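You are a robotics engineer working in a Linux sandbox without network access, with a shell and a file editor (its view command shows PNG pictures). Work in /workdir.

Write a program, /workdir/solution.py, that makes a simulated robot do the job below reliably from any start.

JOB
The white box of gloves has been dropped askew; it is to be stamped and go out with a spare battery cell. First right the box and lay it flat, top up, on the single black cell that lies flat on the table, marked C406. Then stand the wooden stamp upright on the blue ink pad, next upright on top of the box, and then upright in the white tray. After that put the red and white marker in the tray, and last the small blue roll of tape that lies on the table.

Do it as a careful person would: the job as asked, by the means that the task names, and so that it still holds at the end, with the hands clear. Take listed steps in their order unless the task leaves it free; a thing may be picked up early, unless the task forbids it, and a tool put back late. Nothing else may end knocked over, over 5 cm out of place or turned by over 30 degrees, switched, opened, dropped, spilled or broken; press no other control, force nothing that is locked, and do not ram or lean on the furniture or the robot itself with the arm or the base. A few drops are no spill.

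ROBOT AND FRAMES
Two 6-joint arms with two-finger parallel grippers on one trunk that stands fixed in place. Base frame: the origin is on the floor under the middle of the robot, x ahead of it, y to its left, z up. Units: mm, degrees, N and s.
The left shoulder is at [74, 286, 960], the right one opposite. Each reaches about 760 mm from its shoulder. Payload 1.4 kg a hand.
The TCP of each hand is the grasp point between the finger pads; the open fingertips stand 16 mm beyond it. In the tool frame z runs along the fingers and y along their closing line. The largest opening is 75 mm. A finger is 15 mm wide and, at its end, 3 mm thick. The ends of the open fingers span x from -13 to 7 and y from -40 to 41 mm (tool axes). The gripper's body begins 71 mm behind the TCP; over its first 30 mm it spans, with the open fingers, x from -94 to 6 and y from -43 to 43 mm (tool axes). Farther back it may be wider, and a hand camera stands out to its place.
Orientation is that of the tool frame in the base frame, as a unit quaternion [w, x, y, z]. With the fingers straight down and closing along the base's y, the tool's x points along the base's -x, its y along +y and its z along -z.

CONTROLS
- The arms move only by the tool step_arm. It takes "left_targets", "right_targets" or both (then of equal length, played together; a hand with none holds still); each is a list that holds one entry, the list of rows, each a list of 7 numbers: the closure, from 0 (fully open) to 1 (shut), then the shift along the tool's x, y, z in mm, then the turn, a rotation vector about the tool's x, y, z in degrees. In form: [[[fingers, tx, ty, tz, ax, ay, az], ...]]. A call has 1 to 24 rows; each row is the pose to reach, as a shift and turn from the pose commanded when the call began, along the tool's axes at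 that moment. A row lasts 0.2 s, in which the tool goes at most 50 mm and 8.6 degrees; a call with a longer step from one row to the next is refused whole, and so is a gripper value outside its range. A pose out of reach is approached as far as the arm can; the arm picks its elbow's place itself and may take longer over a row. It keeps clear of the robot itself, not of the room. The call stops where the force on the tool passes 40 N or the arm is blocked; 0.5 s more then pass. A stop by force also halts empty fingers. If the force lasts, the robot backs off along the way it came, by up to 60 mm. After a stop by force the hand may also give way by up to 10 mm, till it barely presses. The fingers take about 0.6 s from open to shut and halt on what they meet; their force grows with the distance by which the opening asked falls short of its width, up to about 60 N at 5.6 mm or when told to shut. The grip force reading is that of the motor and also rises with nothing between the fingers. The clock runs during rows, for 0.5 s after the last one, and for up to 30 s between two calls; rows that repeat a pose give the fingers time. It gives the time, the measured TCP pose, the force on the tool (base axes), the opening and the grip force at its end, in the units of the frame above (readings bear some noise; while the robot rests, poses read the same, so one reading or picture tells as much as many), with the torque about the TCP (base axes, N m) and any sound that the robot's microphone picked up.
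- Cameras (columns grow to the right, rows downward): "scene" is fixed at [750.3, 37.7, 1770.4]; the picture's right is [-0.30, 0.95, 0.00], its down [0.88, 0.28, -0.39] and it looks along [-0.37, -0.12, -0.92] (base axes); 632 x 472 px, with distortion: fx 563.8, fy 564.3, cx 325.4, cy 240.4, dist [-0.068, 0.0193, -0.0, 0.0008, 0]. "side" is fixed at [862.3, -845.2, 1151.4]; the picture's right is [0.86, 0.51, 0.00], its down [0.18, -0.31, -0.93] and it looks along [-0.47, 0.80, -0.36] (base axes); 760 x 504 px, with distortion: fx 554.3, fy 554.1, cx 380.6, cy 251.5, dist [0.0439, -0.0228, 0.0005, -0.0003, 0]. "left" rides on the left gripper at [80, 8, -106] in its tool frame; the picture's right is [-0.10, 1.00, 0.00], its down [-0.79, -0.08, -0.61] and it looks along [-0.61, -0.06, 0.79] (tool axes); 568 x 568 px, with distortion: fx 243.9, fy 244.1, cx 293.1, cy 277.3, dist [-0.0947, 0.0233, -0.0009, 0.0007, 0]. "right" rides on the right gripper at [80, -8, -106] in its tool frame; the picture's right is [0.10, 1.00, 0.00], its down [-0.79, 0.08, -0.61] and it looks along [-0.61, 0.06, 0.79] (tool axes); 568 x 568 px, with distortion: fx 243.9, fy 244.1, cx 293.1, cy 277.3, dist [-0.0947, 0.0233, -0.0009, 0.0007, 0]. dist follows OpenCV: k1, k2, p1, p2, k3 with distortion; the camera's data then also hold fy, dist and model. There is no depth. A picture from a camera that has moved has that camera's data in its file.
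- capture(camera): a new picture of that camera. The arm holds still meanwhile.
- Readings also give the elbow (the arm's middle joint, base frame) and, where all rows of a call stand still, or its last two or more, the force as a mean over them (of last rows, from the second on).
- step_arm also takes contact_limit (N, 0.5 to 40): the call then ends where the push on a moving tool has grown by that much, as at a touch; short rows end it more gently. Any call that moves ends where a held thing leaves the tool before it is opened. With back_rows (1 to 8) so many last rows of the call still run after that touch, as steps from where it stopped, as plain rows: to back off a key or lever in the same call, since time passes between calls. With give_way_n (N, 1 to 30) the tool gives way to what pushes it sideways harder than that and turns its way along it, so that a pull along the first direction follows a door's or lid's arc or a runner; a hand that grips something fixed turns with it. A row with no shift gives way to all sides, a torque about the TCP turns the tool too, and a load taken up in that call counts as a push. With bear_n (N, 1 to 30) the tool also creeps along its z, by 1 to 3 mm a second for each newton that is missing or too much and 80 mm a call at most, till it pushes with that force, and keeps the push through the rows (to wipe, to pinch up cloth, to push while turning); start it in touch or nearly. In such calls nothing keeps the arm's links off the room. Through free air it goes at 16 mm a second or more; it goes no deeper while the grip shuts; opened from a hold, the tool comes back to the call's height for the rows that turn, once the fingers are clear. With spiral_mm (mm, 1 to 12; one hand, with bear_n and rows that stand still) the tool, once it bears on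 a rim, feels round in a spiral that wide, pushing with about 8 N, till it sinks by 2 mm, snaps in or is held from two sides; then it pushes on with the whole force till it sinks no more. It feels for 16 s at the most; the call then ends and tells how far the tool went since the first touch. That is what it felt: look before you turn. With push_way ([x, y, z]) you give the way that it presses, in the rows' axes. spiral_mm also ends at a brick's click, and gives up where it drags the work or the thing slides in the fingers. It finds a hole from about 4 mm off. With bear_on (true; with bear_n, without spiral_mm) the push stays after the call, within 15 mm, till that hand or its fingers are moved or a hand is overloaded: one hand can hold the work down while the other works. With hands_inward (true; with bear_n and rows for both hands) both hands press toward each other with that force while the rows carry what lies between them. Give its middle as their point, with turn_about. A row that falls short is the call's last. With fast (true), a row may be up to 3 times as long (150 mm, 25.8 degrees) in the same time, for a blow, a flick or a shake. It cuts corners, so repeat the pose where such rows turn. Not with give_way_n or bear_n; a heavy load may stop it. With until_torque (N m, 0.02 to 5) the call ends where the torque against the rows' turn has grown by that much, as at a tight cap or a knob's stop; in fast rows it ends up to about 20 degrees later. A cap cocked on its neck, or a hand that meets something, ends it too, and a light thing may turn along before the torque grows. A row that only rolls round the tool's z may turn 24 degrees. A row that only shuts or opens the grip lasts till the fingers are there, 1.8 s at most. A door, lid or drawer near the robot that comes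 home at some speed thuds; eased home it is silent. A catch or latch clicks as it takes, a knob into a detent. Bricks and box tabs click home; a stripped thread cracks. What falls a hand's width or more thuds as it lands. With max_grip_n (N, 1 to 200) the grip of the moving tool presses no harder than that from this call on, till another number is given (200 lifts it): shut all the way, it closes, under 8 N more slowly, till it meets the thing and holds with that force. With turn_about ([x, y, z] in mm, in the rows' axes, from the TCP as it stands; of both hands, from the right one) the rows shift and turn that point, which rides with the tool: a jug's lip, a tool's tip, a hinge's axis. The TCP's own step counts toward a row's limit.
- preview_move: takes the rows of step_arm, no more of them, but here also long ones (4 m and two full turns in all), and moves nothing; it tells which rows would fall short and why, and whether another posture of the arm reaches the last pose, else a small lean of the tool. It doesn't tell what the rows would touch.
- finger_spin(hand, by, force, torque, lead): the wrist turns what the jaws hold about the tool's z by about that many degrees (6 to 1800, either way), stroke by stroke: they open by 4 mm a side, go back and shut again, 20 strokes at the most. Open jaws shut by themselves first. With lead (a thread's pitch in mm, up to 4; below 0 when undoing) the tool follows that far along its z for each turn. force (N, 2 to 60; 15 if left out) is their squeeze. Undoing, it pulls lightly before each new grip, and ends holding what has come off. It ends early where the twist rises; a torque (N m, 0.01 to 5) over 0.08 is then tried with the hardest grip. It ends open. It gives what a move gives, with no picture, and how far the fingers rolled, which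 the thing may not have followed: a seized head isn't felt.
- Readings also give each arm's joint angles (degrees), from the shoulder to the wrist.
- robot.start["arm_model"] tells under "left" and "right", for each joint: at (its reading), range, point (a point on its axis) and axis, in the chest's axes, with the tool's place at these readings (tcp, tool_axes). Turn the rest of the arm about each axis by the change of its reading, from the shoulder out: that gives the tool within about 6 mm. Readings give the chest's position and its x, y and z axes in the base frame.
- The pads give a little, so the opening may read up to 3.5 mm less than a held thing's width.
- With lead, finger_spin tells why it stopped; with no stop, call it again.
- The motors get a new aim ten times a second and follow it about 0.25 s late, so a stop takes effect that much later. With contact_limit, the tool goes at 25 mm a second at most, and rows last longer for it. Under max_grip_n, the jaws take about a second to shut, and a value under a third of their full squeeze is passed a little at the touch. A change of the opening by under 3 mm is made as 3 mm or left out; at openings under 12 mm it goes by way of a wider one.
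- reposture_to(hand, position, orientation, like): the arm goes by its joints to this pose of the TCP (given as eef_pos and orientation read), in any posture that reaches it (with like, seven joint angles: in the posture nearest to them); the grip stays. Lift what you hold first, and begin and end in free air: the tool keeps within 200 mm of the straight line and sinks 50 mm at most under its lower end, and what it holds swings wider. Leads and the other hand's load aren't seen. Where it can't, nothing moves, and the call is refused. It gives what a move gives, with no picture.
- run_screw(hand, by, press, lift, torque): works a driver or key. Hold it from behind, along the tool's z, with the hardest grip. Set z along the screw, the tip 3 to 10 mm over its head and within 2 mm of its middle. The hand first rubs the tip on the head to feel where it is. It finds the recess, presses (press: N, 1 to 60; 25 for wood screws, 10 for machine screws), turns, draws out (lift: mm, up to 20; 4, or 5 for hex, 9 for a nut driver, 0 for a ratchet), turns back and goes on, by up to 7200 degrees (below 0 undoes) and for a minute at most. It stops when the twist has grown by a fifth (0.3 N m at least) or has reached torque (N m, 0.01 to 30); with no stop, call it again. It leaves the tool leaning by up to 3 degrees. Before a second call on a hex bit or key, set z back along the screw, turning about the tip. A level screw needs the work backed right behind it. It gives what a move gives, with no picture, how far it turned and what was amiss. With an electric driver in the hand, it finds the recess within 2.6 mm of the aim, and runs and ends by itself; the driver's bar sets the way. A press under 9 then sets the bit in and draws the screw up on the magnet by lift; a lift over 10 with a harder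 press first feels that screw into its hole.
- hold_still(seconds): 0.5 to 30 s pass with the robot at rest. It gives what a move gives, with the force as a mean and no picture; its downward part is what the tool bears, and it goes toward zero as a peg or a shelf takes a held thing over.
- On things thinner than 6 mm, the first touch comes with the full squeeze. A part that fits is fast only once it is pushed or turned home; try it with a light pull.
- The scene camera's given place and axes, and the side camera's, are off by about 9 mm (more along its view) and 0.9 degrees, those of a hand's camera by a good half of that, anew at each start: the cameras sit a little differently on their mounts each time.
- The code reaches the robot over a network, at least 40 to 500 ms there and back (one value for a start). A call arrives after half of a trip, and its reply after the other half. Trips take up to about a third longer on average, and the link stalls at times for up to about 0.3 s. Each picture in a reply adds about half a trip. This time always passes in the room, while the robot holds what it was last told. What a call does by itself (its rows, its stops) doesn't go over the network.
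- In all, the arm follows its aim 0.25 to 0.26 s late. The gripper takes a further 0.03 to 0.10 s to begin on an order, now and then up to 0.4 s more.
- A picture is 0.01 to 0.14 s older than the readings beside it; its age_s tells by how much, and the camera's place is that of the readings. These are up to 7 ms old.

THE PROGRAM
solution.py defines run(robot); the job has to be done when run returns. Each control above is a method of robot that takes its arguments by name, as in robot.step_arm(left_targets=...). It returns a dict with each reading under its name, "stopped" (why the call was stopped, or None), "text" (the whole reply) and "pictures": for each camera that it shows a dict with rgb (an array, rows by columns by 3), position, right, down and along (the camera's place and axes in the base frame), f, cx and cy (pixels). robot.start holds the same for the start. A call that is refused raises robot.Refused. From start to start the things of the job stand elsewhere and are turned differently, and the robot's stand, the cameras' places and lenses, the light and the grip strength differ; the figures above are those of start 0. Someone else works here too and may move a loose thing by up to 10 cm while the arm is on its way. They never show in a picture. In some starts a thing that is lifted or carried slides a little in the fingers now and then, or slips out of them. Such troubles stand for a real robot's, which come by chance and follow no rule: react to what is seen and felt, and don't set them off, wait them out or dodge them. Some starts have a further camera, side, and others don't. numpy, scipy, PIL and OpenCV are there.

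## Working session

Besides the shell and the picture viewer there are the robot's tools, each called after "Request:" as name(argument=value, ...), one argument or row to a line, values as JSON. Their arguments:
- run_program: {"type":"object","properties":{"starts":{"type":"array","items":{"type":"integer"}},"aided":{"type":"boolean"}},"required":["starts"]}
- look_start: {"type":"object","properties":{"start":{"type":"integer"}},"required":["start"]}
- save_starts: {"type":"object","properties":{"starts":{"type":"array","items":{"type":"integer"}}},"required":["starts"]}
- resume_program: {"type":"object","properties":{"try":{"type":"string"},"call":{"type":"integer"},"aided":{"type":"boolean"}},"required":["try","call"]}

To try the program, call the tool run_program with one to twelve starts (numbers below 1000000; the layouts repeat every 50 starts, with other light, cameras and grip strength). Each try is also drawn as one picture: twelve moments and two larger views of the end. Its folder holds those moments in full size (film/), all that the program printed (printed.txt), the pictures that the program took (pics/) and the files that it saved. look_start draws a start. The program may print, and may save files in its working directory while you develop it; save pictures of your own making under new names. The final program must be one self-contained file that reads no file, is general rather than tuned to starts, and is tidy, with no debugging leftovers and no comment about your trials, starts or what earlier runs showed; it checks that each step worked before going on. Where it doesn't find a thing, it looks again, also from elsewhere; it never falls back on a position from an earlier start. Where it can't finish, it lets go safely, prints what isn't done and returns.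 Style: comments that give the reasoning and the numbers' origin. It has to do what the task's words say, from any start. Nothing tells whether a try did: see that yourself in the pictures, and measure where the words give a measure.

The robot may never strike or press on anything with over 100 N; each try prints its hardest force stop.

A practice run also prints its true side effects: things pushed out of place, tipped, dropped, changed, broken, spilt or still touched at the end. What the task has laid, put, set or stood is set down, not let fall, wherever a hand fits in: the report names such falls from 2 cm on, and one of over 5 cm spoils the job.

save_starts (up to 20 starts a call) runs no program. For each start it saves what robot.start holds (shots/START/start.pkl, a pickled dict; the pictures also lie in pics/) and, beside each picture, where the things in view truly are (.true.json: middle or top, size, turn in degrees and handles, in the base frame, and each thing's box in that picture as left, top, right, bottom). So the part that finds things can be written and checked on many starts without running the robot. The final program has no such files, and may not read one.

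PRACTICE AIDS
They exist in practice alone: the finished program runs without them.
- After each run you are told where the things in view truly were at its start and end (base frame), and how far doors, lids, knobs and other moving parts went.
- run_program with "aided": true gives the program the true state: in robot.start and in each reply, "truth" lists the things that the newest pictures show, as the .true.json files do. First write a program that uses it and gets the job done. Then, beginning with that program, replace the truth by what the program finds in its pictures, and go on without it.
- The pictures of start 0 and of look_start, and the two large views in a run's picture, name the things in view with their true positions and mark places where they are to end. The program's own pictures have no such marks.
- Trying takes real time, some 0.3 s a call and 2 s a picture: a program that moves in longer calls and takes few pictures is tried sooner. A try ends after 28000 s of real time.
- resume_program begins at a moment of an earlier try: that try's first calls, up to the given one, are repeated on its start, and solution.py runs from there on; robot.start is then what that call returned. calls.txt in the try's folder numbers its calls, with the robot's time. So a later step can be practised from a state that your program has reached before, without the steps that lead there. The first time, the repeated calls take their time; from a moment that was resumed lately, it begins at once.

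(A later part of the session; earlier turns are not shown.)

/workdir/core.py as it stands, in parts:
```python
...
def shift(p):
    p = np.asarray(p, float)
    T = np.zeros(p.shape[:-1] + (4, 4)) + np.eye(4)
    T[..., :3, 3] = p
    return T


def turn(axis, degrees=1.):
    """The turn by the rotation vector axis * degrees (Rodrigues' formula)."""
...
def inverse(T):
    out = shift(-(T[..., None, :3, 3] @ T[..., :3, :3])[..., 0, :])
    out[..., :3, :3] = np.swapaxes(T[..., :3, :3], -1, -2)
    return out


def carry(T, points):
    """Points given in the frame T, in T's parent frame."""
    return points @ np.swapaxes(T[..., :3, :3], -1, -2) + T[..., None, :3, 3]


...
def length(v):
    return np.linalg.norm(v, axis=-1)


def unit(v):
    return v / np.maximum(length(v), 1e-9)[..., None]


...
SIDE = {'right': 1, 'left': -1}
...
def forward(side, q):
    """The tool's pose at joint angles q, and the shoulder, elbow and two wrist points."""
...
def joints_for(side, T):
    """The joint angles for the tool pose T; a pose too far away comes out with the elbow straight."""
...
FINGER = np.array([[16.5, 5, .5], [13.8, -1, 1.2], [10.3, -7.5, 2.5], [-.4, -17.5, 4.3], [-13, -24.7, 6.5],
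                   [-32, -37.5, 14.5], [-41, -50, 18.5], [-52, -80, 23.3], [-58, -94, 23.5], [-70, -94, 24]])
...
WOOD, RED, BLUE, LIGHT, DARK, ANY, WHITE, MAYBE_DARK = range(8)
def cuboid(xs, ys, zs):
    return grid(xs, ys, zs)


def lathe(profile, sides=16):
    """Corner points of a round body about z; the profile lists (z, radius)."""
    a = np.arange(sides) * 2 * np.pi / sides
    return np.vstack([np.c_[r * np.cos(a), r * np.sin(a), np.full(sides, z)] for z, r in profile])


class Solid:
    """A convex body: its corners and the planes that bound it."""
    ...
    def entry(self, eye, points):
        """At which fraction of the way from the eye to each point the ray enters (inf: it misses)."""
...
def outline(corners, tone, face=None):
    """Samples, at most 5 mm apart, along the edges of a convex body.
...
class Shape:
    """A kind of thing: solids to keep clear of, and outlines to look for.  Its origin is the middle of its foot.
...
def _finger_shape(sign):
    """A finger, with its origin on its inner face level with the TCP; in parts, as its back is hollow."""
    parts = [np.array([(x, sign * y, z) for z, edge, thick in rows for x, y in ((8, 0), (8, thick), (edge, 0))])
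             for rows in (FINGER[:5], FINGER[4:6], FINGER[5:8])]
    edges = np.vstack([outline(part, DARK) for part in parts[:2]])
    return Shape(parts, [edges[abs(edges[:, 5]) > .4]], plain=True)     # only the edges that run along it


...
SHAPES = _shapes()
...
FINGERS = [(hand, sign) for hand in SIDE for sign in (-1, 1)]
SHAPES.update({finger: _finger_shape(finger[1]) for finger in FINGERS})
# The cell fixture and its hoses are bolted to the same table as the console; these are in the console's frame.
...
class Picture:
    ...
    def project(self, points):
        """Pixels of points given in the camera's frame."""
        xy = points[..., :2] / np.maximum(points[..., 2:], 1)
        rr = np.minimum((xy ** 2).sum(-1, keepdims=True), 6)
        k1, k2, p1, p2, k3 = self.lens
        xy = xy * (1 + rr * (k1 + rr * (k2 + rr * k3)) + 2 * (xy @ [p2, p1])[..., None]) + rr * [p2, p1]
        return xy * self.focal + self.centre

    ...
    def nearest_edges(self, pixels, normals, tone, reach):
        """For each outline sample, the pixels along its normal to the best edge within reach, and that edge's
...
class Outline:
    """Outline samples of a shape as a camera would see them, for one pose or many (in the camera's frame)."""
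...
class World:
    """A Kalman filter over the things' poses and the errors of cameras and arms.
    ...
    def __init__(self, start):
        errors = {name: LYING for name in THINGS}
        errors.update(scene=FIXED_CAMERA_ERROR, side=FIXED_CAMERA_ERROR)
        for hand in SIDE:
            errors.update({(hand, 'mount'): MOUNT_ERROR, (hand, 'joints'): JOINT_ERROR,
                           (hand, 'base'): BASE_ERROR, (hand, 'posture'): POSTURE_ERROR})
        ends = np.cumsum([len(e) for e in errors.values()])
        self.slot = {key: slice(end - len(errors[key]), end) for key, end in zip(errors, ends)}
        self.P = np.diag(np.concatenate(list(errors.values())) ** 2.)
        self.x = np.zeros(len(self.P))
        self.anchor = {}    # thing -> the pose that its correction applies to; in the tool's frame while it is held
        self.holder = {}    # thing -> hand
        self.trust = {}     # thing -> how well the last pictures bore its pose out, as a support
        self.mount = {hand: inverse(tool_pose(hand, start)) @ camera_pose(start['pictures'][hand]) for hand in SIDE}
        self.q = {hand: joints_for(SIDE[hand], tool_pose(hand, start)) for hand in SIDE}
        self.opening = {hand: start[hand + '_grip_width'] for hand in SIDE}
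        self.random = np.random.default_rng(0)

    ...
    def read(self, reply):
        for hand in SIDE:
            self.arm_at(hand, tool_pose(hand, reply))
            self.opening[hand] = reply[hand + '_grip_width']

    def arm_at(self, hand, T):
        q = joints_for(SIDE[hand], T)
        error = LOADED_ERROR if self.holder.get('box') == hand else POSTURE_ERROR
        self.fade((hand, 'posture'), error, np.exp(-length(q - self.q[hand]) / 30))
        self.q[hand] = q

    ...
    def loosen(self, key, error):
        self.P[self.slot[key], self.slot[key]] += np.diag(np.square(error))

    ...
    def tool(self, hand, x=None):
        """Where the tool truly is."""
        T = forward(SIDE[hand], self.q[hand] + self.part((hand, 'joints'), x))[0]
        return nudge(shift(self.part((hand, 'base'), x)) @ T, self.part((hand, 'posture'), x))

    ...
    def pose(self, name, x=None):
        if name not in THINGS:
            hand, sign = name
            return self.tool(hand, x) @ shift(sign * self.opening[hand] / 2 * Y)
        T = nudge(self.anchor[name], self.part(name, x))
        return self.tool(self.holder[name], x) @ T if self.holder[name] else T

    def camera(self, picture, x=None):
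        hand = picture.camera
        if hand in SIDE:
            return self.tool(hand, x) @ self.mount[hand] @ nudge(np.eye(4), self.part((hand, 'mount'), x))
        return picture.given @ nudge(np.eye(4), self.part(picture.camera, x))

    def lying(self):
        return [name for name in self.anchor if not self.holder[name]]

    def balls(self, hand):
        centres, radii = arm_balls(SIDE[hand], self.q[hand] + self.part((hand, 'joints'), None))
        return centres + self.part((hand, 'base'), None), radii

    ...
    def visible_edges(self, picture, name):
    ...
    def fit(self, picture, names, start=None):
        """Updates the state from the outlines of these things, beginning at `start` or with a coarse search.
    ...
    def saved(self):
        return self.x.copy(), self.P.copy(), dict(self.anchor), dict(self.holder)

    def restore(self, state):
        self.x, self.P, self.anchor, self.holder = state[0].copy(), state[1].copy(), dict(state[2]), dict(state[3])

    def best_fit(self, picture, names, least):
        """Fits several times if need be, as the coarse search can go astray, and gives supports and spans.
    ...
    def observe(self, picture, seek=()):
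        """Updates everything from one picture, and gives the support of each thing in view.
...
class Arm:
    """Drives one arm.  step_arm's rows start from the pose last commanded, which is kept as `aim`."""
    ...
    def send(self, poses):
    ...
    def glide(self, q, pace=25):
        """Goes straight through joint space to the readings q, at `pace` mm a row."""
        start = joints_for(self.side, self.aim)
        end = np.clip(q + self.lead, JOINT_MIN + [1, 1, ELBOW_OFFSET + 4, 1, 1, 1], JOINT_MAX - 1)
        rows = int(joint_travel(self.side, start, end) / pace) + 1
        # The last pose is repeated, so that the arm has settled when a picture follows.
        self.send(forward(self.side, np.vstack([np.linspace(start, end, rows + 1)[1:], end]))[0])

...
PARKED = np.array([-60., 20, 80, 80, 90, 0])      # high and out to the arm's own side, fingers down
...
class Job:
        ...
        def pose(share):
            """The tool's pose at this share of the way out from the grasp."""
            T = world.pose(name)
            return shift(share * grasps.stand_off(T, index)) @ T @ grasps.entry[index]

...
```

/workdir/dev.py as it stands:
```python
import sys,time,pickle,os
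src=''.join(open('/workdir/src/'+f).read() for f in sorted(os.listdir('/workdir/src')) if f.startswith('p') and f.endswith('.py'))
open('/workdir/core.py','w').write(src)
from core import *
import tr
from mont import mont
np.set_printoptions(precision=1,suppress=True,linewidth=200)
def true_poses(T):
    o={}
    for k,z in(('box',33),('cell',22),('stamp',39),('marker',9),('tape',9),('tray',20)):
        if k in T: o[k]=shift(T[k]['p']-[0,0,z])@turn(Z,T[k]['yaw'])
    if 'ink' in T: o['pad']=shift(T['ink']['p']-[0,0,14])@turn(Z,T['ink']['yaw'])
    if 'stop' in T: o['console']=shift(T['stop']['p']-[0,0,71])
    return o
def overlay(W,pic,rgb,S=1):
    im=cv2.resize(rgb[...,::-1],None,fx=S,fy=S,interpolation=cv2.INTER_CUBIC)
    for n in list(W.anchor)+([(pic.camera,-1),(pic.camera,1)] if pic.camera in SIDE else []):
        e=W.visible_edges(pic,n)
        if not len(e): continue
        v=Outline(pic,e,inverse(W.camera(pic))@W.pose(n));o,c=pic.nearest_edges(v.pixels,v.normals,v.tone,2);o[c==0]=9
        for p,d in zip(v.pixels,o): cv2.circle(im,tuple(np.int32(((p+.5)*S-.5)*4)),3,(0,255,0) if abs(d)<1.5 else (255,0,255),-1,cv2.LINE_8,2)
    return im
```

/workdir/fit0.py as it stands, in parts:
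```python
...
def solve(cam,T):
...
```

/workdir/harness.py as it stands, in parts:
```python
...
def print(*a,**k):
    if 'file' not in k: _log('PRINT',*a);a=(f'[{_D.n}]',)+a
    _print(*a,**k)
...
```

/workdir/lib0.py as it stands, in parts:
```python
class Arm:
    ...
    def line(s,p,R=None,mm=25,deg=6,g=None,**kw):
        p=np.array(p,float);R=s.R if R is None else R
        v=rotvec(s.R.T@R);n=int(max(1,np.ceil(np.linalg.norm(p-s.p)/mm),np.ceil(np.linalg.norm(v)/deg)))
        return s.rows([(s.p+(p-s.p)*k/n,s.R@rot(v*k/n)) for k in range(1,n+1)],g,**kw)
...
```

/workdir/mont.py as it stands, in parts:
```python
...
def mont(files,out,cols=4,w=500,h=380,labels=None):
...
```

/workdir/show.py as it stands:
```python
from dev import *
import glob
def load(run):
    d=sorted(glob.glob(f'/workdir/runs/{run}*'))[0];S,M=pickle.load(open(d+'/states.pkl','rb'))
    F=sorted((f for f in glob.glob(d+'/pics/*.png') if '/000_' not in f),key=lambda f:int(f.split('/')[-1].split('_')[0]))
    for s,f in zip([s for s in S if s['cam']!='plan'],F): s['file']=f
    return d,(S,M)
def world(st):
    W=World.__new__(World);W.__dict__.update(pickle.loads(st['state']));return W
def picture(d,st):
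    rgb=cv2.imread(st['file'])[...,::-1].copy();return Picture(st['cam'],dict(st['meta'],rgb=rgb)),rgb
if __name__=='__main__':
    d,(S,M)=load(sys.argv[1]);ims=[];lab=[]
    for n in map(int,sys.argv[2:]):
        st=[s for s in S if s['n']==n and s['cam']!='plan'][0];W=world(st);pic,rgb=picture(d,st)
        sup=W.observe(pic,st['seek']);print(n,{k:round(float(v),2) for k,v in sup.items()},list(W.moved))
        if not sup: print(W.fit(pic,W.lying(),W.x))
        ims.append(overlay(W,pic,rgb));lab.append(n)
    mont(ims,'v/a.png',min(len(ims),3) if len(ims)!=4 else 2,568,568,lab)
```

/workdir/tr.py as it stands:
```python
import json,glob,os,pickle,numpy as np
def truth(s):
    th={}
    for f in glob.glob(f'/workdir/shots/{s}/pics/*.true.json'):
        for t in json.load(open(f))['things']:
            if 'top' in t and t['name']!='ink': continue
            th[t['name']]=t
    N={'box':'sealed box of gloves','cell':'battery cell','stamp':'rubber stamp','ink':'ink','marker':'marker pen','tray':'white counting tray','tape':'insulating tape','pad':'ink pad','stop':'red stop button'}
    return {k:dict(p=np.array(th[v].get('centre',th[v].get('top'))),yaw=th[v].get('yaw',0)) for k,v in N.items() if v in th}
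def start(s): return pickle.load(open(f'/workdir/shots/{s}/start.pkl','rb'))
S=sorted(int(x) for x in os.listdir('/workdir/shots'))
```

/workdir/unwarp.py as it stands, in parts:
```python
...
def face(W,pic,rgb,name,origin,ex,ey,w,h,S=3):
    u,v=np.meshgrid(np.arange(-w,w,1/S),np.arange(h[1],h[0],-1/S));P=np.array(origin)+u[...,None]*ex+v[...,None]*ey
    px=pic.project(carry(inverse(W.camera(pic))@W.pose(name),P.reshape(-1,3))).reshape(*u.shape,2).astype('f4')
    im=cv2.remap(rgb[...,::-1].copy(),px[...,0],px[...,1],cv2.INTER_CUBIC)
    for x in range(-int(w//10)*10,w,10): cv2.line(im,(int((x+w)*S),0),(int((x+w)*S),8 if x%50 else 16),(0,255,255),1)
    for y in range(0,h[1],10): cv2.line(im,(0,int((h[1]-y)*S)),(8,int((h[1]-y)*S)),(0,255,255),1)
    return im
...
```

View /workdir/v/a.png

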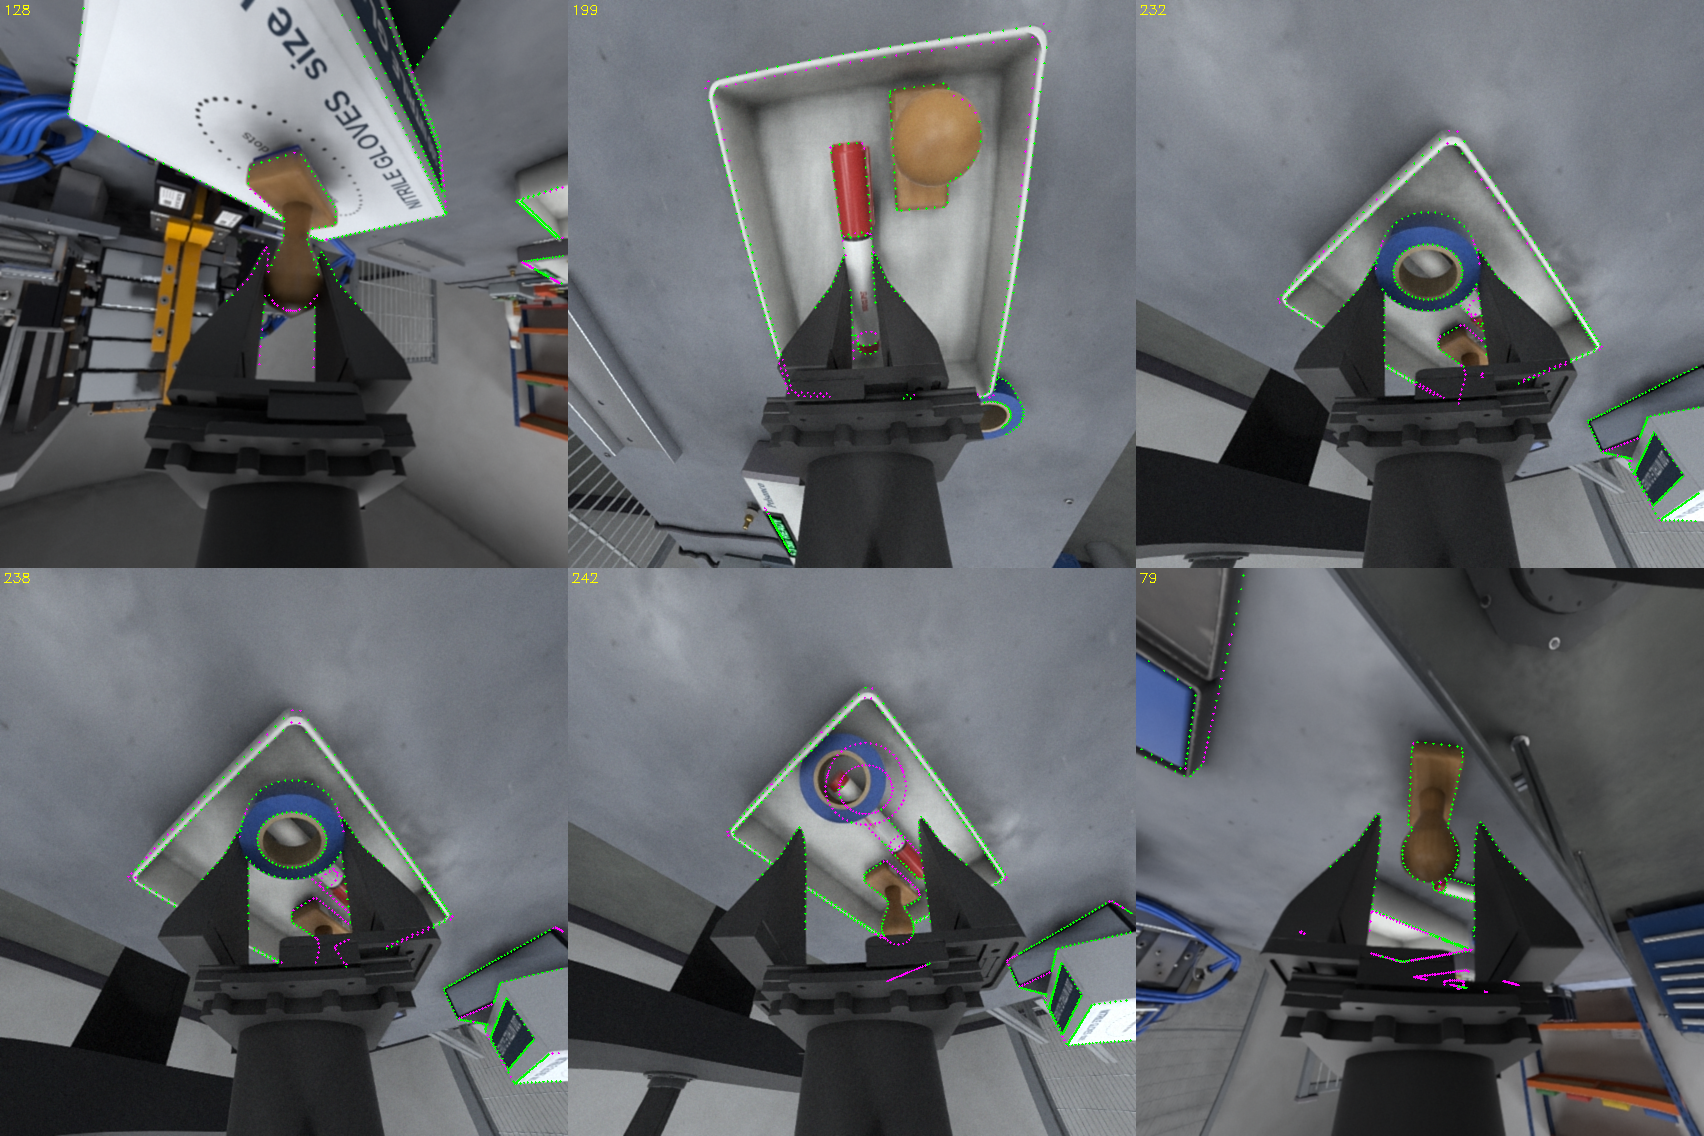

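```bash
cd /workdir && export OMP_NUM_THREADS=1 && cat > zoom.py <<'EOF'
from show import *
def zoom(d,st,name,R=80,S=3,obs=True,gamma=.75):
    W=world(st);pic,rgb=picture(d,st)
    if obs: W.observe(pic,st['seek'])
    c=pic.project(carry(inverse(W.camera(pic))@W.pose(name),SHAPES[name].corners.mean(0)[None]))[0]
    im=overlay(W,pic,(255*(rgb/255.)**gamma).astype('u1'),S);im=cv2.copyMakeBorder(im,*[R*S]*4,cv2.BORDER_CONSTANT);u,v=np.clip(c,0,pic.size).astype(int)*S
    return im[v:v+2*R*S,u:u+2*R*S]
if __name__=='__main__':
    d,(S,M)=load(sys.argv[1]);ims=[]
    for a in sys.argv[2:]:
        n,name=a.split(':');st=[s for s in S if s['n']==int(n) and s['cam']!='plan'][0];ims.append(zoom(d,st,name,*((110,2) if name in('marker','box','tray','pad','cell') else (75,3))))
    mont(ims,'v/a.png',3,450,450,sys.argv[2:])
EOF
python zoom.py 009 111:stamp 128:stamp 147:stamp 219:tape 232:tape 183:marker
```

```text
(no output)
```

View /workdir/v/a.png

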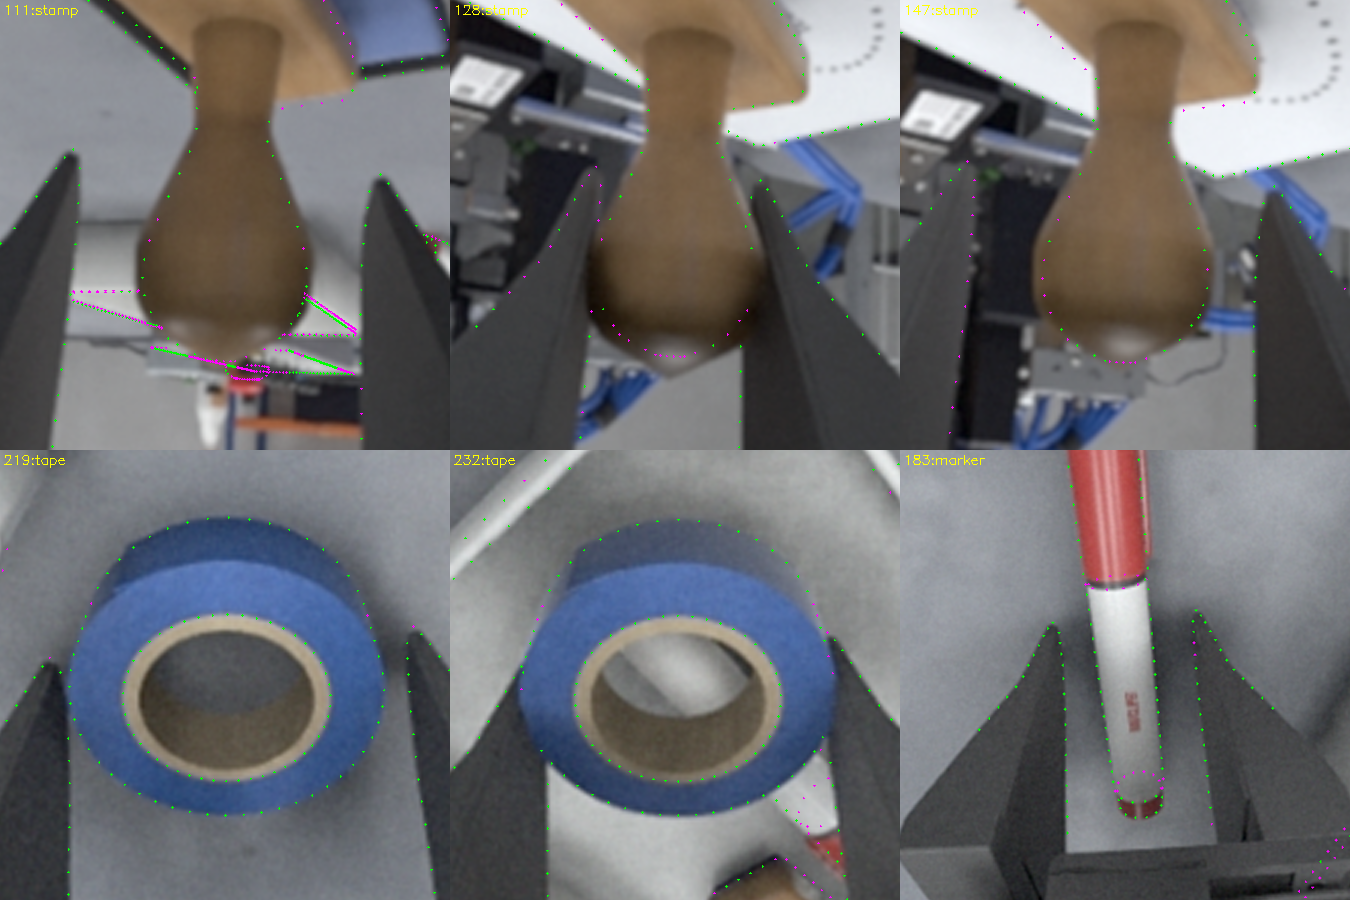

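```bash
cd /workdir && export OMP_NUM_THREADS=1 && cat > fr.py <<'EOF'
from show import *
np.set_printoptions(precision=2,suppress=True,linewidth=200)
d,(S,M)=load(sys.argv[1])
for n,h,a0,q0,a1,q1,hold,F,w in M:
    if int(sys.argv[2])<=n<=int(sys.argv[3]): print(n,h[0],'da',a1-a0,'dq',q1-q0,'lead',a1-q1)
EOF
python fr.py 009 66 82;python fr.py 009 131 147; python fr.py 009 190 201
```

```text
67 r da [  0.42   6.17   7.55 -14.65   0.5    0.44] dq [  0.58   5.72   7.77 -14.49   0.65   0.27] lead [-0.02  0.63  0.08 -0.09  0.25  0.07]
68 r da [-0.2   0.55 -0.37  0.03 -0.19  0.15] dq [-0.17  1.01 -0.28  0.22 -0.11  0.15] lead [-0.05  0.17 -0.02 -0.28  0.17  0.06]
69 r da [-0.03 -0.46 -0.09 -0.19 -0.08 -0.  ] dq [ 0.05  0.03 -0.31  0.06  0.09  0.03] lead [-0.13 -0.32  0.19 -0.53  0.    0.02]
70 r da [-0.08 -0.49  0.21 -0.24 -0.17 -0.04] dq [-0.06 -0.14  0.2  -0.59 -0.06  0.01] lead [-0.15 -0.67  0.2  -0.18 -0.11 -0.03]
72 r da [-0.08  2.66  1.92 -4.65 -0.2   0.01] dq [-0.08  1.6   1.3  -4.16 -0.38  0.01] lead [-0.11  0.32  0.99 -0.81 -0.01 -0.  ]
73 r da [ 0.03  1.    0.81 -0.64  0.12  0.03] dq [ 0.09  0.55  1.64 -1.31  0.07  0.13] lead [-0.18  0.76  0.16 -0.14  0.04 -0.1 ]
75 r da [-0.14  3.25  0.55 -3.68  0.07  0.1 ] dq [ 0.04  3.61  0.47 -3.23 -0.03  0.13] lead [-0.22  0.4   0.25 -0.6   0.19 -0.  ]
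76 r da [-0.04 -0.37  0.09 -0.42  0.17  0.1 ] dq [-0.07 -0.04  0.04 -0.48  0.06  0.14] lead [-0.18  0.07  0.3  -0.53  0.3  -0.04]
77 r da [ 0.03 -0.33  0.05  0.07  0.11 -0.04] dq [ 0.03  0.01 -0.08 -0.18  0.34 -0.05] lead [-0.19 -0.27  0.42 -0.28  0.08 -0.02]
78 r da [-0.   -0.34  0.12  0.26 -0.22  0.02] dq [ 0.03  0.01  0.04  0.02 -0.14  0.05] lead [-0.22 -0.62  0.5  -0.04 -0.01 -0.05]
80 r da [0. 0. 0. 0. 0. 0.] dq [ 0.01  0.06 -0.04  0.07 -0.09 -0.  ] lead [-0.17 -0.61  0.46 -0.    0.   -0.  ]
81 r da [ 0.   -7.45 -4.2  11.56 -0.12  0.06] dq [-0.02 -6.93 -3.67 11.7  -0.06 -0.07] lead [-0.15 -1.13 -0.07 -0.14 -0.06  0.13]
82 r da [ 0.06 -0.53 -0.57 -0.02  0.01  0.2 ] dq [ 0.02 -0.64 -0.36 -0.23  0.01  0.23] lead [-0.11 -1.02 -0.28  0.08 -0.06  0.1 ]
132 r da [0. 0. 0. 0. 0. 0.] dq [-0.    0.11 -0.27  0.24 -0.01 -0.12] lead [-0.06 -1.1   0.17 -0.28  0.07  0.29]
133 r da [  0.67   6.61 -20.89  15.76   1.89   1.34] dq [  0.4    5.09 -20.49  15.22   1.73   1.36] lead [ 0.21  0.42 -0.23  0.26  0.23  0.27]
135 r da [  0.42  -3.93  24.44 -18.95   0.31   0.27] dq [  0.56  -3.25  25.22 -18.94   0.22   0.13] lead [ 0.12 -0.25 -1.02  0.36  0.32  0.36]
136 r da [-0.13 -0.45 -1.17  0.21  0.02  0.08] dq [-0.03 -0.11 -0.91  0.1   0.34  0.21] lead [ 0.01 -0.59 -1.28  0.46 -0.    0.22]
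137 r da [-0.11 -0.33 -0.26  0.11 -0.32 -0.13] dq [ 0.02 -0.35 -0.73  0.29  0.12  0.17] lead [-0.11 -0.57 -0.81  0.28 -0.44 -0.08]
138 r da [-0.13  0.02  0.46 -0.18 -0.44 -0.3 ] dq [-0.18  0.13 -0.28  0.27 -0.55 -0.4 ] lead [-0.06 -0.68 -0.07 -0.18 -0.33  0.02]
140 r da [ 0.03  0.49  5.08 -5.24  0.37  0.27] dq [ 0.01 -0.09  4.34 -4.43  0.01 -0.01] lead [-0.03 -0.1   0.64 -0.84 -0.05  0.17]
141 r da [ 0.03  0.55  0.83 -0.79  0.24  0.15] dq [ 0.16 -0.13  1.4  -1.18  0.17  0.23] lead [-0.16  0.58  0.07 -0.45  0.02  0.09]
142 r da [-0.12  0.67 -0.54  0.36  0.06 -0.08] dq [-0.13  0.28 -0.22 -0.33  0.01  0.  ] lead [-0.15  0.97 -0.25  0.24  0.08  0.01]
143 r da [ 0.01  0.39 -0.32  0.68  0.05 -0.08] dq [ 0.01  0.96 -0.35  0.94 -0.01 -0.09] lead [-0.15  0.4  -0.22 -0.03  0.14  0.02]
145 r da [ 0.07  0.24  2.95 -3.86  0.23  0.07] dq [ 0.01  0.09  2.08 -3.09  0.22 -0.12] lead [-0.08  0.46  0.86 -0.89  0.12  0.1 ]
146 r da [ 0.06  0.04  1.16 -0.96 -0.07  0.07] dq [ 0.05 -0.07  1.49 -1.39  0.05  0.05] lead [-0.07  0.57  0.54 -0.46 -0.    0.12]
191 l da [-1.74  0.14  7.14 -7.69 -3.2  -0.75] dq [-1.66  0.37  7.37 -7.81 -3.1  -0.34] lead [-0.36  0.24  0.35 -0.1  -0.5  -0.34]
193 l da [-0.    1.54  3.15 -6.24  0.39 -0.53] dq [-0.04  1.57  2.92 -5.99  0.08 -0.66] lead [-0.39  0.23  0.62 -0.36 -0.3  -0.33]
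195 l da [ 0.28 -0.86  4.21 -5.42  1.01  0.51] dq [-0.05  0.1   3.69 -4.56  0.41 -0.16] lead [-0.08 -0.61  0.9  -0.94  0.32  0.13]
196 l da [ 0.31 -0.71  0.03 -0.31  0.63  0.43] dq [ 0.21 -0.25  0.5  -0.68  0.88  0.27] lead [ 0.02 -1.07  0.43 -0.58  0.06  0.28]
197 l da [ 0.1  -0.44 -0.52  0.41 -0.26  0.15] dq [ 0.08 -0.61  0.04  0.08 -0.12  0.22] lead [ 0.03 -0.9  -0.13 -0.25 -0.07  0.21]
198 l da [ 0.01  1.91 -0.41 -1.54 -0.13 -0.08] dq [-0.04  0.43 -0.31 -1.21  0.   -0.  ] lead [ 0.08  0.59 -0.24 -0.58 -0.21  0.13]
200 l da [0. 0. 0. 0. 0. 0.] dq [-0.11 -0.03  0.04  0.02 -0.   -0.11] lead [ 0.14  0.67 -0.32 -0.53 -0.3   0.19]
201 l da [-0.11 -8.21 -2.83  9.94  0.23  0.02] dq [-0.08 -6.39 -3.06  9.11 -0.09 -0.04] lead [ 0.12 -1.15 -0.09  0.3   0.02  0.25]
```

```bash
cd /workdir && cat > e6.py <<'EOF'

import pickle
def run(robot):
    W=World(robot.start);out=[]
    for h in SIDE:
        A=Arm(robot,W,h);A.glide(PARKED)
    A=Arm(robot,W,'right');A.aim=forward(1,PARKED)[0]
    def go(q,n=1,hold=0):
        a=joints_for(1,A.aim);A.send(forward(1,np.vstack([np.linspace(a,q,n+1)[1:]]+[q]*hold))[0]);out.append((q.copy(),W.q['right'].copy()))
    q=np.array([5.,40,85,20,80,10]);go(q,24)
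    for k in range(4): go(q)
    for sg,n in((1,12),(-1,16),(1,8)):
        for k in range(n): q=q+sg*np.array([.1,.2,.2,.15,.1,.1]);go(q,1,1)
    for d,n,hold in((-3,1,0),(3,1,0),(-3,4,0),(3,4,0),(-3,4,4),(3,4,4)):
        q=q+d*np.array([.5,1,-1,.5,1,1]);go(q,max(n,2),hold)
        for k in range(2): go(q)
    pickle.dump(out,open('id.pkl','wb'))
EOF
cat core.py e6.py > solution.py
```

```text
(no output)
```

Request:
run_program(
  starts=[2,3],
  aided=true,
)

```text
start 2: the program ran to its end; ended at 74 s after 62 calls; force stops 0; side effects: none; picture: runs/010_start2/film.png
truly, at the start (base frame, mm): sealed box of gloves middle [549.0, 116.0, 793.0], turned -83.0 degrees; battery cell middle [693.0, -181.0, 742.0], turned -13.0 degrees; rubber stamp middle [489.0, -75.0, 759.0], turned 179.0 degrees; ink top [444.0, -251.0, 734.0], turned -72.0 degrees; marker pen middle [387.0, 100.0, 729.0], turned 55.0 degrees; white counting tray middle [570.0, 135.0, 740.0], turned -90.0 degrees; insulating tape middle [376.0, 354.0, 729.0], turned 179.0 degrees; ink pad middle [479.0, -240.0, 728.0], turned -72.0 degrees; red stop button middle [601.0, 368.0, 791.0], slid to 0.0 (shut 0.0, open 8.0); rear clamp switch middle [601.0, 423.0, 777.0], turned to 0.0 degrees (shut 0.0, open 90.0)
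truly, at the end (base frame, mm): sealed box of gloves middle [549.0, 116.0, 793.0], turned -83.0 degrees; battery cell middle [693.0, -181.0, 742.0], turned -13.0 degrees; rubber stamp middle [489.0, -75.0, 759.0], turned 179.0 degrees; ink top [444.0, -251.0, 734.0], turned -72.0 degrees; marker pen middle [387.0, 100.0, 729.0], turned 55.0 degrees; white counting tray middle [570.0, 135.0, 740.0], turned -90.0 degrees; insulating tape middle [376.0, 354.0, 729.0], turned 179.0 degrees; ink pad middle [479.0, -240.0, 728.0], turned -72.0 degrees; tall yellow clamp middle [911.0, -311.0, 919.0], slid to 0.0 (shut 0.0, open 20.0); short yellow clamp middle [909.0, -342.0, 855.0], slid to 0.0 (shut 0.0, open 20.0); side clamp switch middle [601.0, 532.0, 777.0], turned to 0.0 degrees (shut 0.0, open 90.0); blue reset button middle [601.0, 586.0, 771.0], slid to -0.0 (shut 0.0, open 4.0); front clamp switch middle [601.0, 477.0, 777.0], turned to 0.0 degrees (shut 0.0, open 90.0); console power switch middle [601.0, 641.0, 777.0], turned to 90.0 degrees (shut 0.0, open 90.0); near black pusher middle [1003.0, -216.0, 929.0], slid to 0.0 (shut 0.0, open 20.0); rear clamp switch middle [601.0, 423.0, 777.0], turned to 0.0 degrees (shut 0.0, open 90.0)
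truly, parts that move: red stop button slides from 0 (shut) to 8 (open) mm: 0 at the start, 0 to 0 on the way, 0 at the end; rear clamp switch turns from 0 (shut) to 90 (open) degrees: 0 at the start, 0 to 0 on the way, 0 at the end; side clamp switch turns from 0 (shut) to 90 (open) degrees: 0 at the start, 0 to 0 on the way, 0 at the end; blue reset button slides from 0 (shut) to 4 (open) mm: -0 at the start, -0 to -0 on the way, -0 at the end; front clamp switch turns from 0 (shut) to 90 (open) degrees: 0 at the start, 0 to 0 on the way, 0 at the end; console power switch turns from 0 (shut) to 90 (open) degrees: 90 at the start, 90 to 90 on the way, 90 at the end; tall yellow clamp slides from 0 (shut) to 20 (open) mm: 0 at the start, 0 to 0 on the way, 0 at the end; short yellow clamp slides from 0 (shut) to 20 (open) mm: 0 at the start, 0 to 0 on the way, 0 at the end

start 3: the program ran to its end; ended at 77 s after 61 calls; force stops 0; side effects: none; picture: runs/010_start3/film.png
truly, at the start (base frame, mm): sealed box of gloves middle [569.0, 81.0, 793.0], turned -83.0 degrees; battery cell middle [689.0, -262.0, 742.0], turned -114.0 degrees; rubber stamp middle [380.0, -19.0, 759.0], turned 156.0 degrees; ink top [454.0, -311.0, 734.0], turned -1.0 degrees; marker pen middle [471.0, 109.0, 729.0], turned -99.0 degrees; white counting tray middle [590.0, 100.0, 740.0], turned -90.0 degrees; insulating tape middle [383.0, 191.0, 729.0], turned 34.0 degrees; ink pad middle [455.0, -275.0, 728.0], turned -1.0 degrees
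truly, at the end (base frame, mm): sealed box of gloves middle [569.0, 81.0, 793.0], turned -83.0 degrees; battery cell middle [689.0, -262.0, 742.0], turned -114.0 degrees; rubber stamp middle [380.0, -19.0, 759.0], turned 156.0 degrees; ink top [454.0, -311.0, 734.0], turned -1.0 degrees; marker pen middle [471.0, 109.0, 729.0], turned -99.0 degrees; white counting tray middle [590.0, 100.0, 740.0], turned -90.0 degrees; insulating tape middle [383.0, 191.0, 729.0], turned 34.0 degrees; ink pad middle [455.0, -275.0, 728.0], turned -1.0 degrees; short yellow clamp middle [959.0, -342.0, 855.0], slid to 0.0 (shut 0.0, open 20.0); tall yellow clamp middle [961.0, -311.0, 919.0], slid to 0.0 (shut 0.0, open 20.0)
truly, parts that move: tall yellow clamp slides from 0 (shut) to 20 (open) mm: 0 at the start, 0 to 0 on the way, 0 at the end; short yellow clamp slides from 0 (shut) to 20 (open) mm: 0 at the start, 0 to 0 on the way, 0 at the end
```

```bash
cd /workdir && python - <<'EOF'
import pickle,numpy as np,cv2
im=np.full((6*130,1400,3),255,'u1')
for c,s in enumerate((2,3)):
    o=np.array(pickle.load(open(f'runs/010_start{s}/id.pkl','rb')));L=o[:,0]-o[:,1]
    for j in range(6):
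        y0=65+130*j
        for v in(-1,-.5,0,.5,1): cv2.line(im,(c*700,int(y0-v*50)),(c*700+680,int(y0-v*50)),(200,200,200) if v else (0,0,0),1)
        for k in(4,16,32,40,43,46,49,52,55): cv2.line(im,(c*700+int((k+.5)*11)+10,y0-60),(c*700+int((k+.5)*11)+10,y0+60),(200,255,200),1)
        P=np.int32(np.c_[c*700+10+np.arange(len(L))*11,y0-L[:,j]*50]);cv2.polylines(im,[P],False,(255,0,0),1)
        for p in P: cv2.circle(im,tuple(map(int,p)),2,(0,0,255),-1)
cv2.imwrite('v/a.png',im)
EOF
```

```text
(no output)
```

View /workdir/v/a.png

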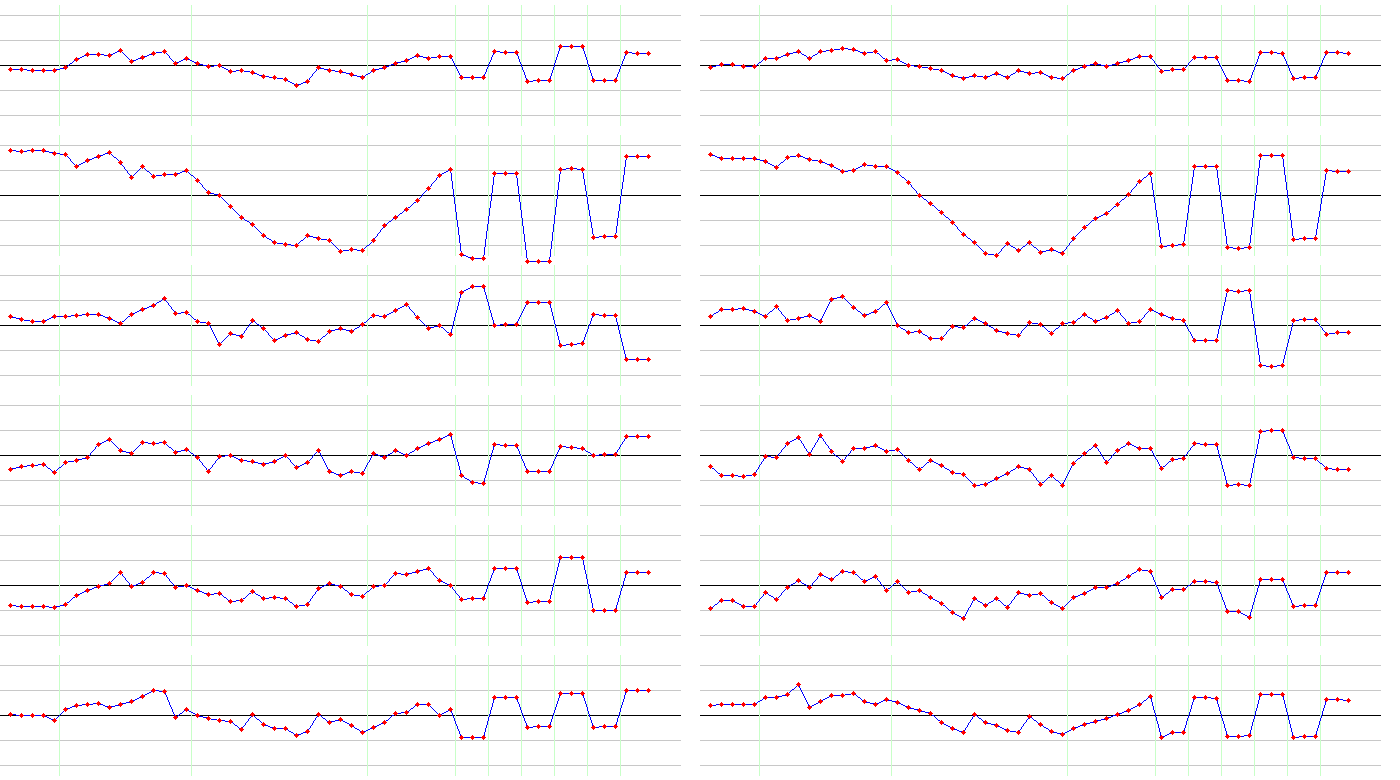

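```bash
cd /workdir && export OMP_NUM_THREADS=1 && cat > t11.py <<'EOF'
from unwarp import *
import core
d,(S,M)=load('009');ims=[]
def plane_view(n,name,S_=6):
    st=[s for s in S if s['n']==n and s['cam']!='plan'][0];W=world(st);pic,rgb=picture(d,st)
    W.observe(pic,[]);T=W.pose(name);e=carry(inverse(T),W.camera(pic)[None,:3,3])[0]
    rgb=(255*(rgb/255.)**.7).astype('u1')
    if name=='stamp':
        ex=unit(np.cross(Z,e));im=face(W,pic,rgb,name,(0,0,0),ex,Z,40,(-10,90),5)
        for z,r in [(17.5, 8), (38, 7), (56, 13.6), (63, 15), (69, 13.8), (74.5, 9.6), (77.7, 3)]:
            for sg in(-1,1): cv2.circle(im,(int((40+sg*r)*5),int((90-z)*5)),2,(0,0,255),-1)
    else:
        ey=unit(np.cross(e-9*Z,X));im=face(W,pic,rgb,name,(0,0,9),X,ey,80,(-20,20),5)
    print(n,e);return im
a=np.hstack([plane_view(n,'stamp') for n in (106,111,144,147)])
b=[plane_view(n,'marker') for n in (175,180,183,199)]
cv2.imwrite('v/a.png',np.vstack([a,np.hstack(b[:2]),np.hstack(b[2:])]))
EOF
python t11.py
```

```text
106 [-115.9   56.4  107.2]
111 [-115.6   56.9   87. ]
144 [-114.7   57.3  103.7]
147 [-114.8   56.5   88. ]
175 [ 65.2  -9.1 191.8]
180 [ 60.8 -11.2 166.1]
183 [ 62.7  -9.4 147.7]
199 [ 50.5 -23.7 154.5]
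```

View /workdir/v/a.png

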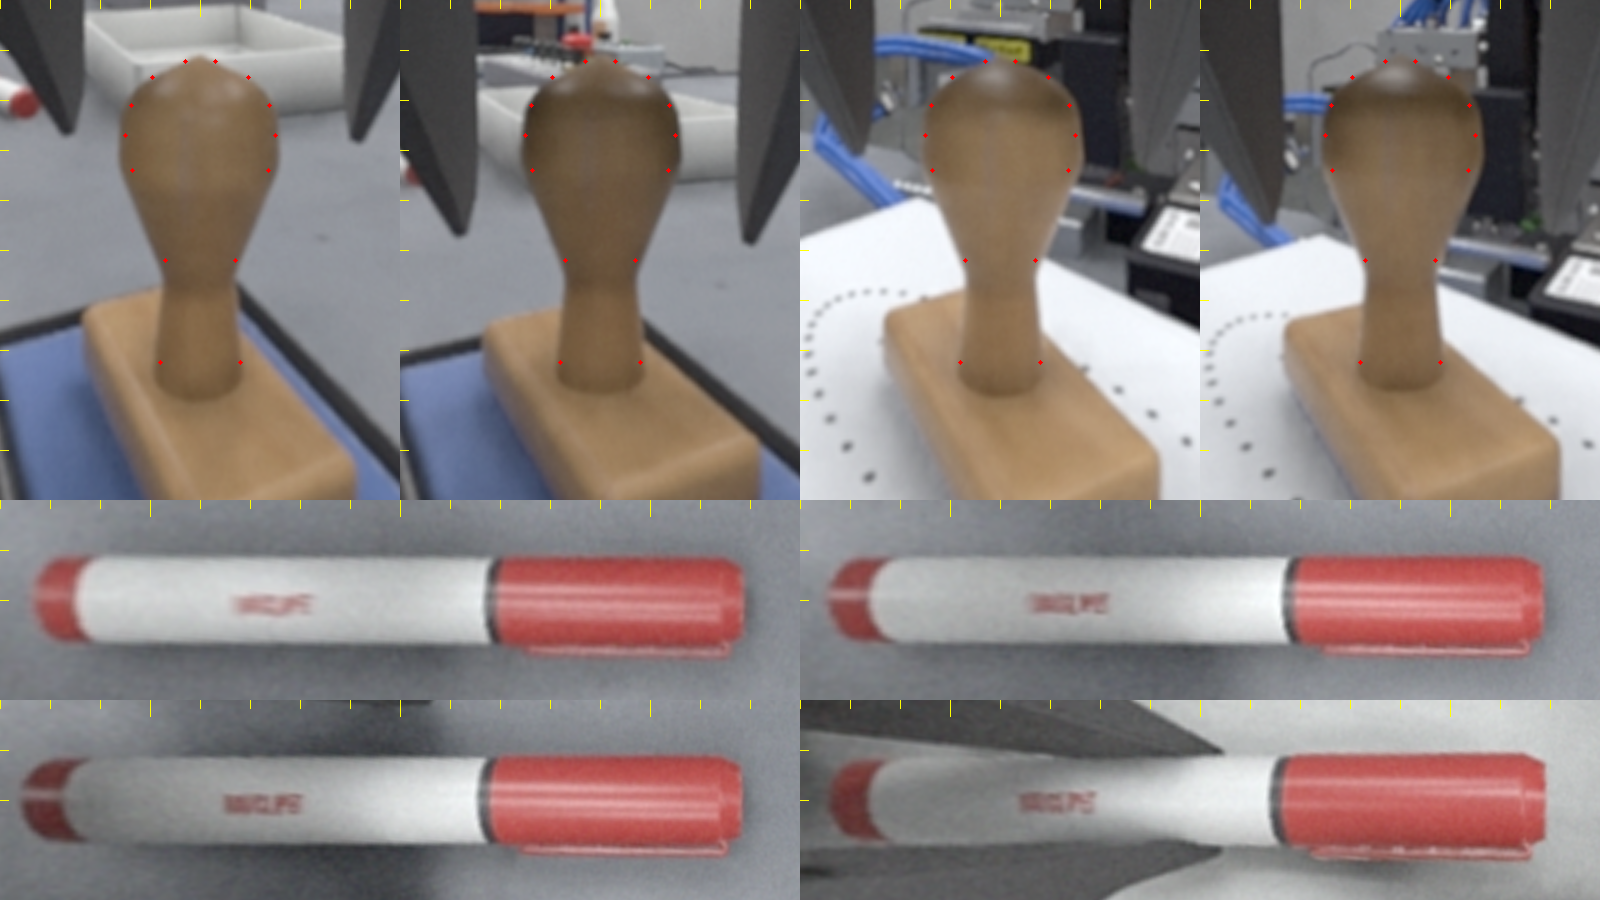

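```bash
cd /workdir && export OMP_NUM_THREADS=1 && python - <<'EOF'
p='src/p1_geo.py';s=open(p).read()
s=s.replace('''for rows in (FINGER[:5], FINGER[4:6], FINGER[5:8])]''','''for rows in (FINGER[:5], FINGER[4:6], FINGER[5:8], FINGER[7:])]''')
s=s.replace('''SHAPES.update({finger''','''PALM = Solid(cuboid((-94, 9), (-45, 45), (-101, -59)))      # the gripper's body with the fingers' slides
SHAPES.update({finger''')
open(p,'w').write(s)
p='src/p2_see.py';s=open(p).read()
s=s.replace('''        for hand in SIDE:
            centres, radii = self.balls(hand)
            depth''','''        for hand in SIDE:
            local = carry(inverse(self.tool(hand)), np.vstack([eye, points]))
            free &= PALM.entry(local[0], local[1:]) > 1
            centres, radii = self.balls(hand)
            depth''')
open(p,'w').write(s)
EOF
cat > t12.py <<'EOF'
from show import *
import core,copy
def stamp(p):
    foot=cuboid((-p[0],p[0]),(-p[1],p[1]),(p[2],p[3]));neck=lathe([(p[3],p[4]),(p[5],p[6])],12)
    knob=lathe([(p[5],p[6]),(p[7],p[8]),(p[9],p[10]),(69,p[11]),(74.5,p[12]),(p[13],1.5)],18)
    return Shape([foot,neck,knob],[outline(q,WOOD) for q in(foot,neck,knob)],plain=True)
def marker(p):
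    cap,barrel,plug=(carry(shift(8.8*Z)@turn(Y,90),lathe([(a,r),(b,r)],14)) for a,b,r in((p[0],p[1],p[2]),(p[3],p[4],p[5]),(p[6],p[3],p[7])))
    return Shape([cap,barrel,plug],[outline(cap,RED),outline(barrel,LIGHT),outline(plug,RED)],360)
P0={'stamp':[30.5,14.6,4.5,17,8.4,34,7.3,53,14.2,60,15.7,14.4,9.5,78.3],'marker':[21,67,8.8,-61,19,8.5,-68.3,8.2]}
name=sys.argv[1];make=globals()[name];p=np.array(P0[name],float);core.SHAPES[name]=make(p)
cases=[]
for run in sys.argv[2:]:
  d,(S,M)=load(run)
  for st in S:
    if st['cam'] not in SIDE or name not in st['sup']: continue
    W=world(st)
    if W.holder[name] or st['sup'][name]<.5: continue
    pic,rgb=picture(d,st);W.arm_at(pic.camera,pic.given@inverse(W.mount[pic.camera]))
    dist=length((W.pose(name)-W.camera(pic))[:3,3])
    if dist>300: continue
    W.loosen(name,[4,4,0,0,0,2]);W.loosen((pic.camera,'posture'),[1.5,1.5,1.5,.3,.3,.3]);b=W.saved();names=[n for n in W.lying() if st['sup'].get(n,0)>.55 and n!='console' or n==name]
    if len(names)<2: continue
    W.best_fit(pic,names,0);x=W.x.copy();W.restore(b);cases.append((W,pic,b,x,names))
cases=cases[::max(1,len(cases)//16)];print(len(cases))
def score(p):
    core.SHAPES[name]=make(p);o=[]
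    for W,pic,b,x,names in cases:
        W.restore(b);W.fit(pic,names,x);c=0
        for n in names:
            e=W.visible_edges(pic,n)
            if len(e)<8: continue
            v=Outline(pic,e,inverse(W.camera(pic))@W.pose(n));off,cl=pic.nearest_edges(v.pixels,v.normals,v.tone,3)
            c+=(v.span*cl*np.exp(-off**2/2/.9**2)).sum()/v.span.sum()*(1 if n==name else .4)
        dx=W.x-b[0];o.append(c-.01*dx@np.linalg.solve(b[1],dx))
    return np.mean(o)
step=np.array({'stamp':[.5,.5,1.2,1,.5,2,.4,2,.5,2,.4,.5,.8,.8],'marker':[1,1,.3,1,1,.3,1,.4]}[name])
for sweep in range(2):
    s0=score(p)
    for k in range(len(p)):
        e=np.eye(len(p))[k]*step[k];a,b=score(p-e),score(p+e);cur=a+b-2*s0
        t=np.clip((a-b)/(2*cur),-1,1) if cur<0 else np.sign(b-a)
        s=score(p+t*e)
        if s>s0: p=p+t*e;s0=s
    print(round(s0,3),p.round(1).tolist(),flush=True)
EOF
python dev.py; (python t12.py stamp 009 > o1.txt 2>&1 & sleep 3; python t12.py marker 009 > o2.txt 2>&1; wait); cat o1.txt o2.txt
```

```text
28
1.672 [30.2, 14.2, 5.7, 16.0, 8.9, 36.0, 6.9, 55.0, 13.7, 60.9, 15.4, 14.4, 8.9, 78.0]
1.695 [30.4, 14.1, 6.5, 16.0, 8.4, 38.0, 6.5, 55.0, 13.8, 60.5, 15.4, 14.4, 8.9, 78.0]
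22
1.559 [20.0, 67.0, 8.6, -60.2, 19.0, 8.6, -68.1, 8.3]
1.564 [20.0, 66.7, 8.6, -60.2, 18.7, 8.6, -68.1, 8.3]
```

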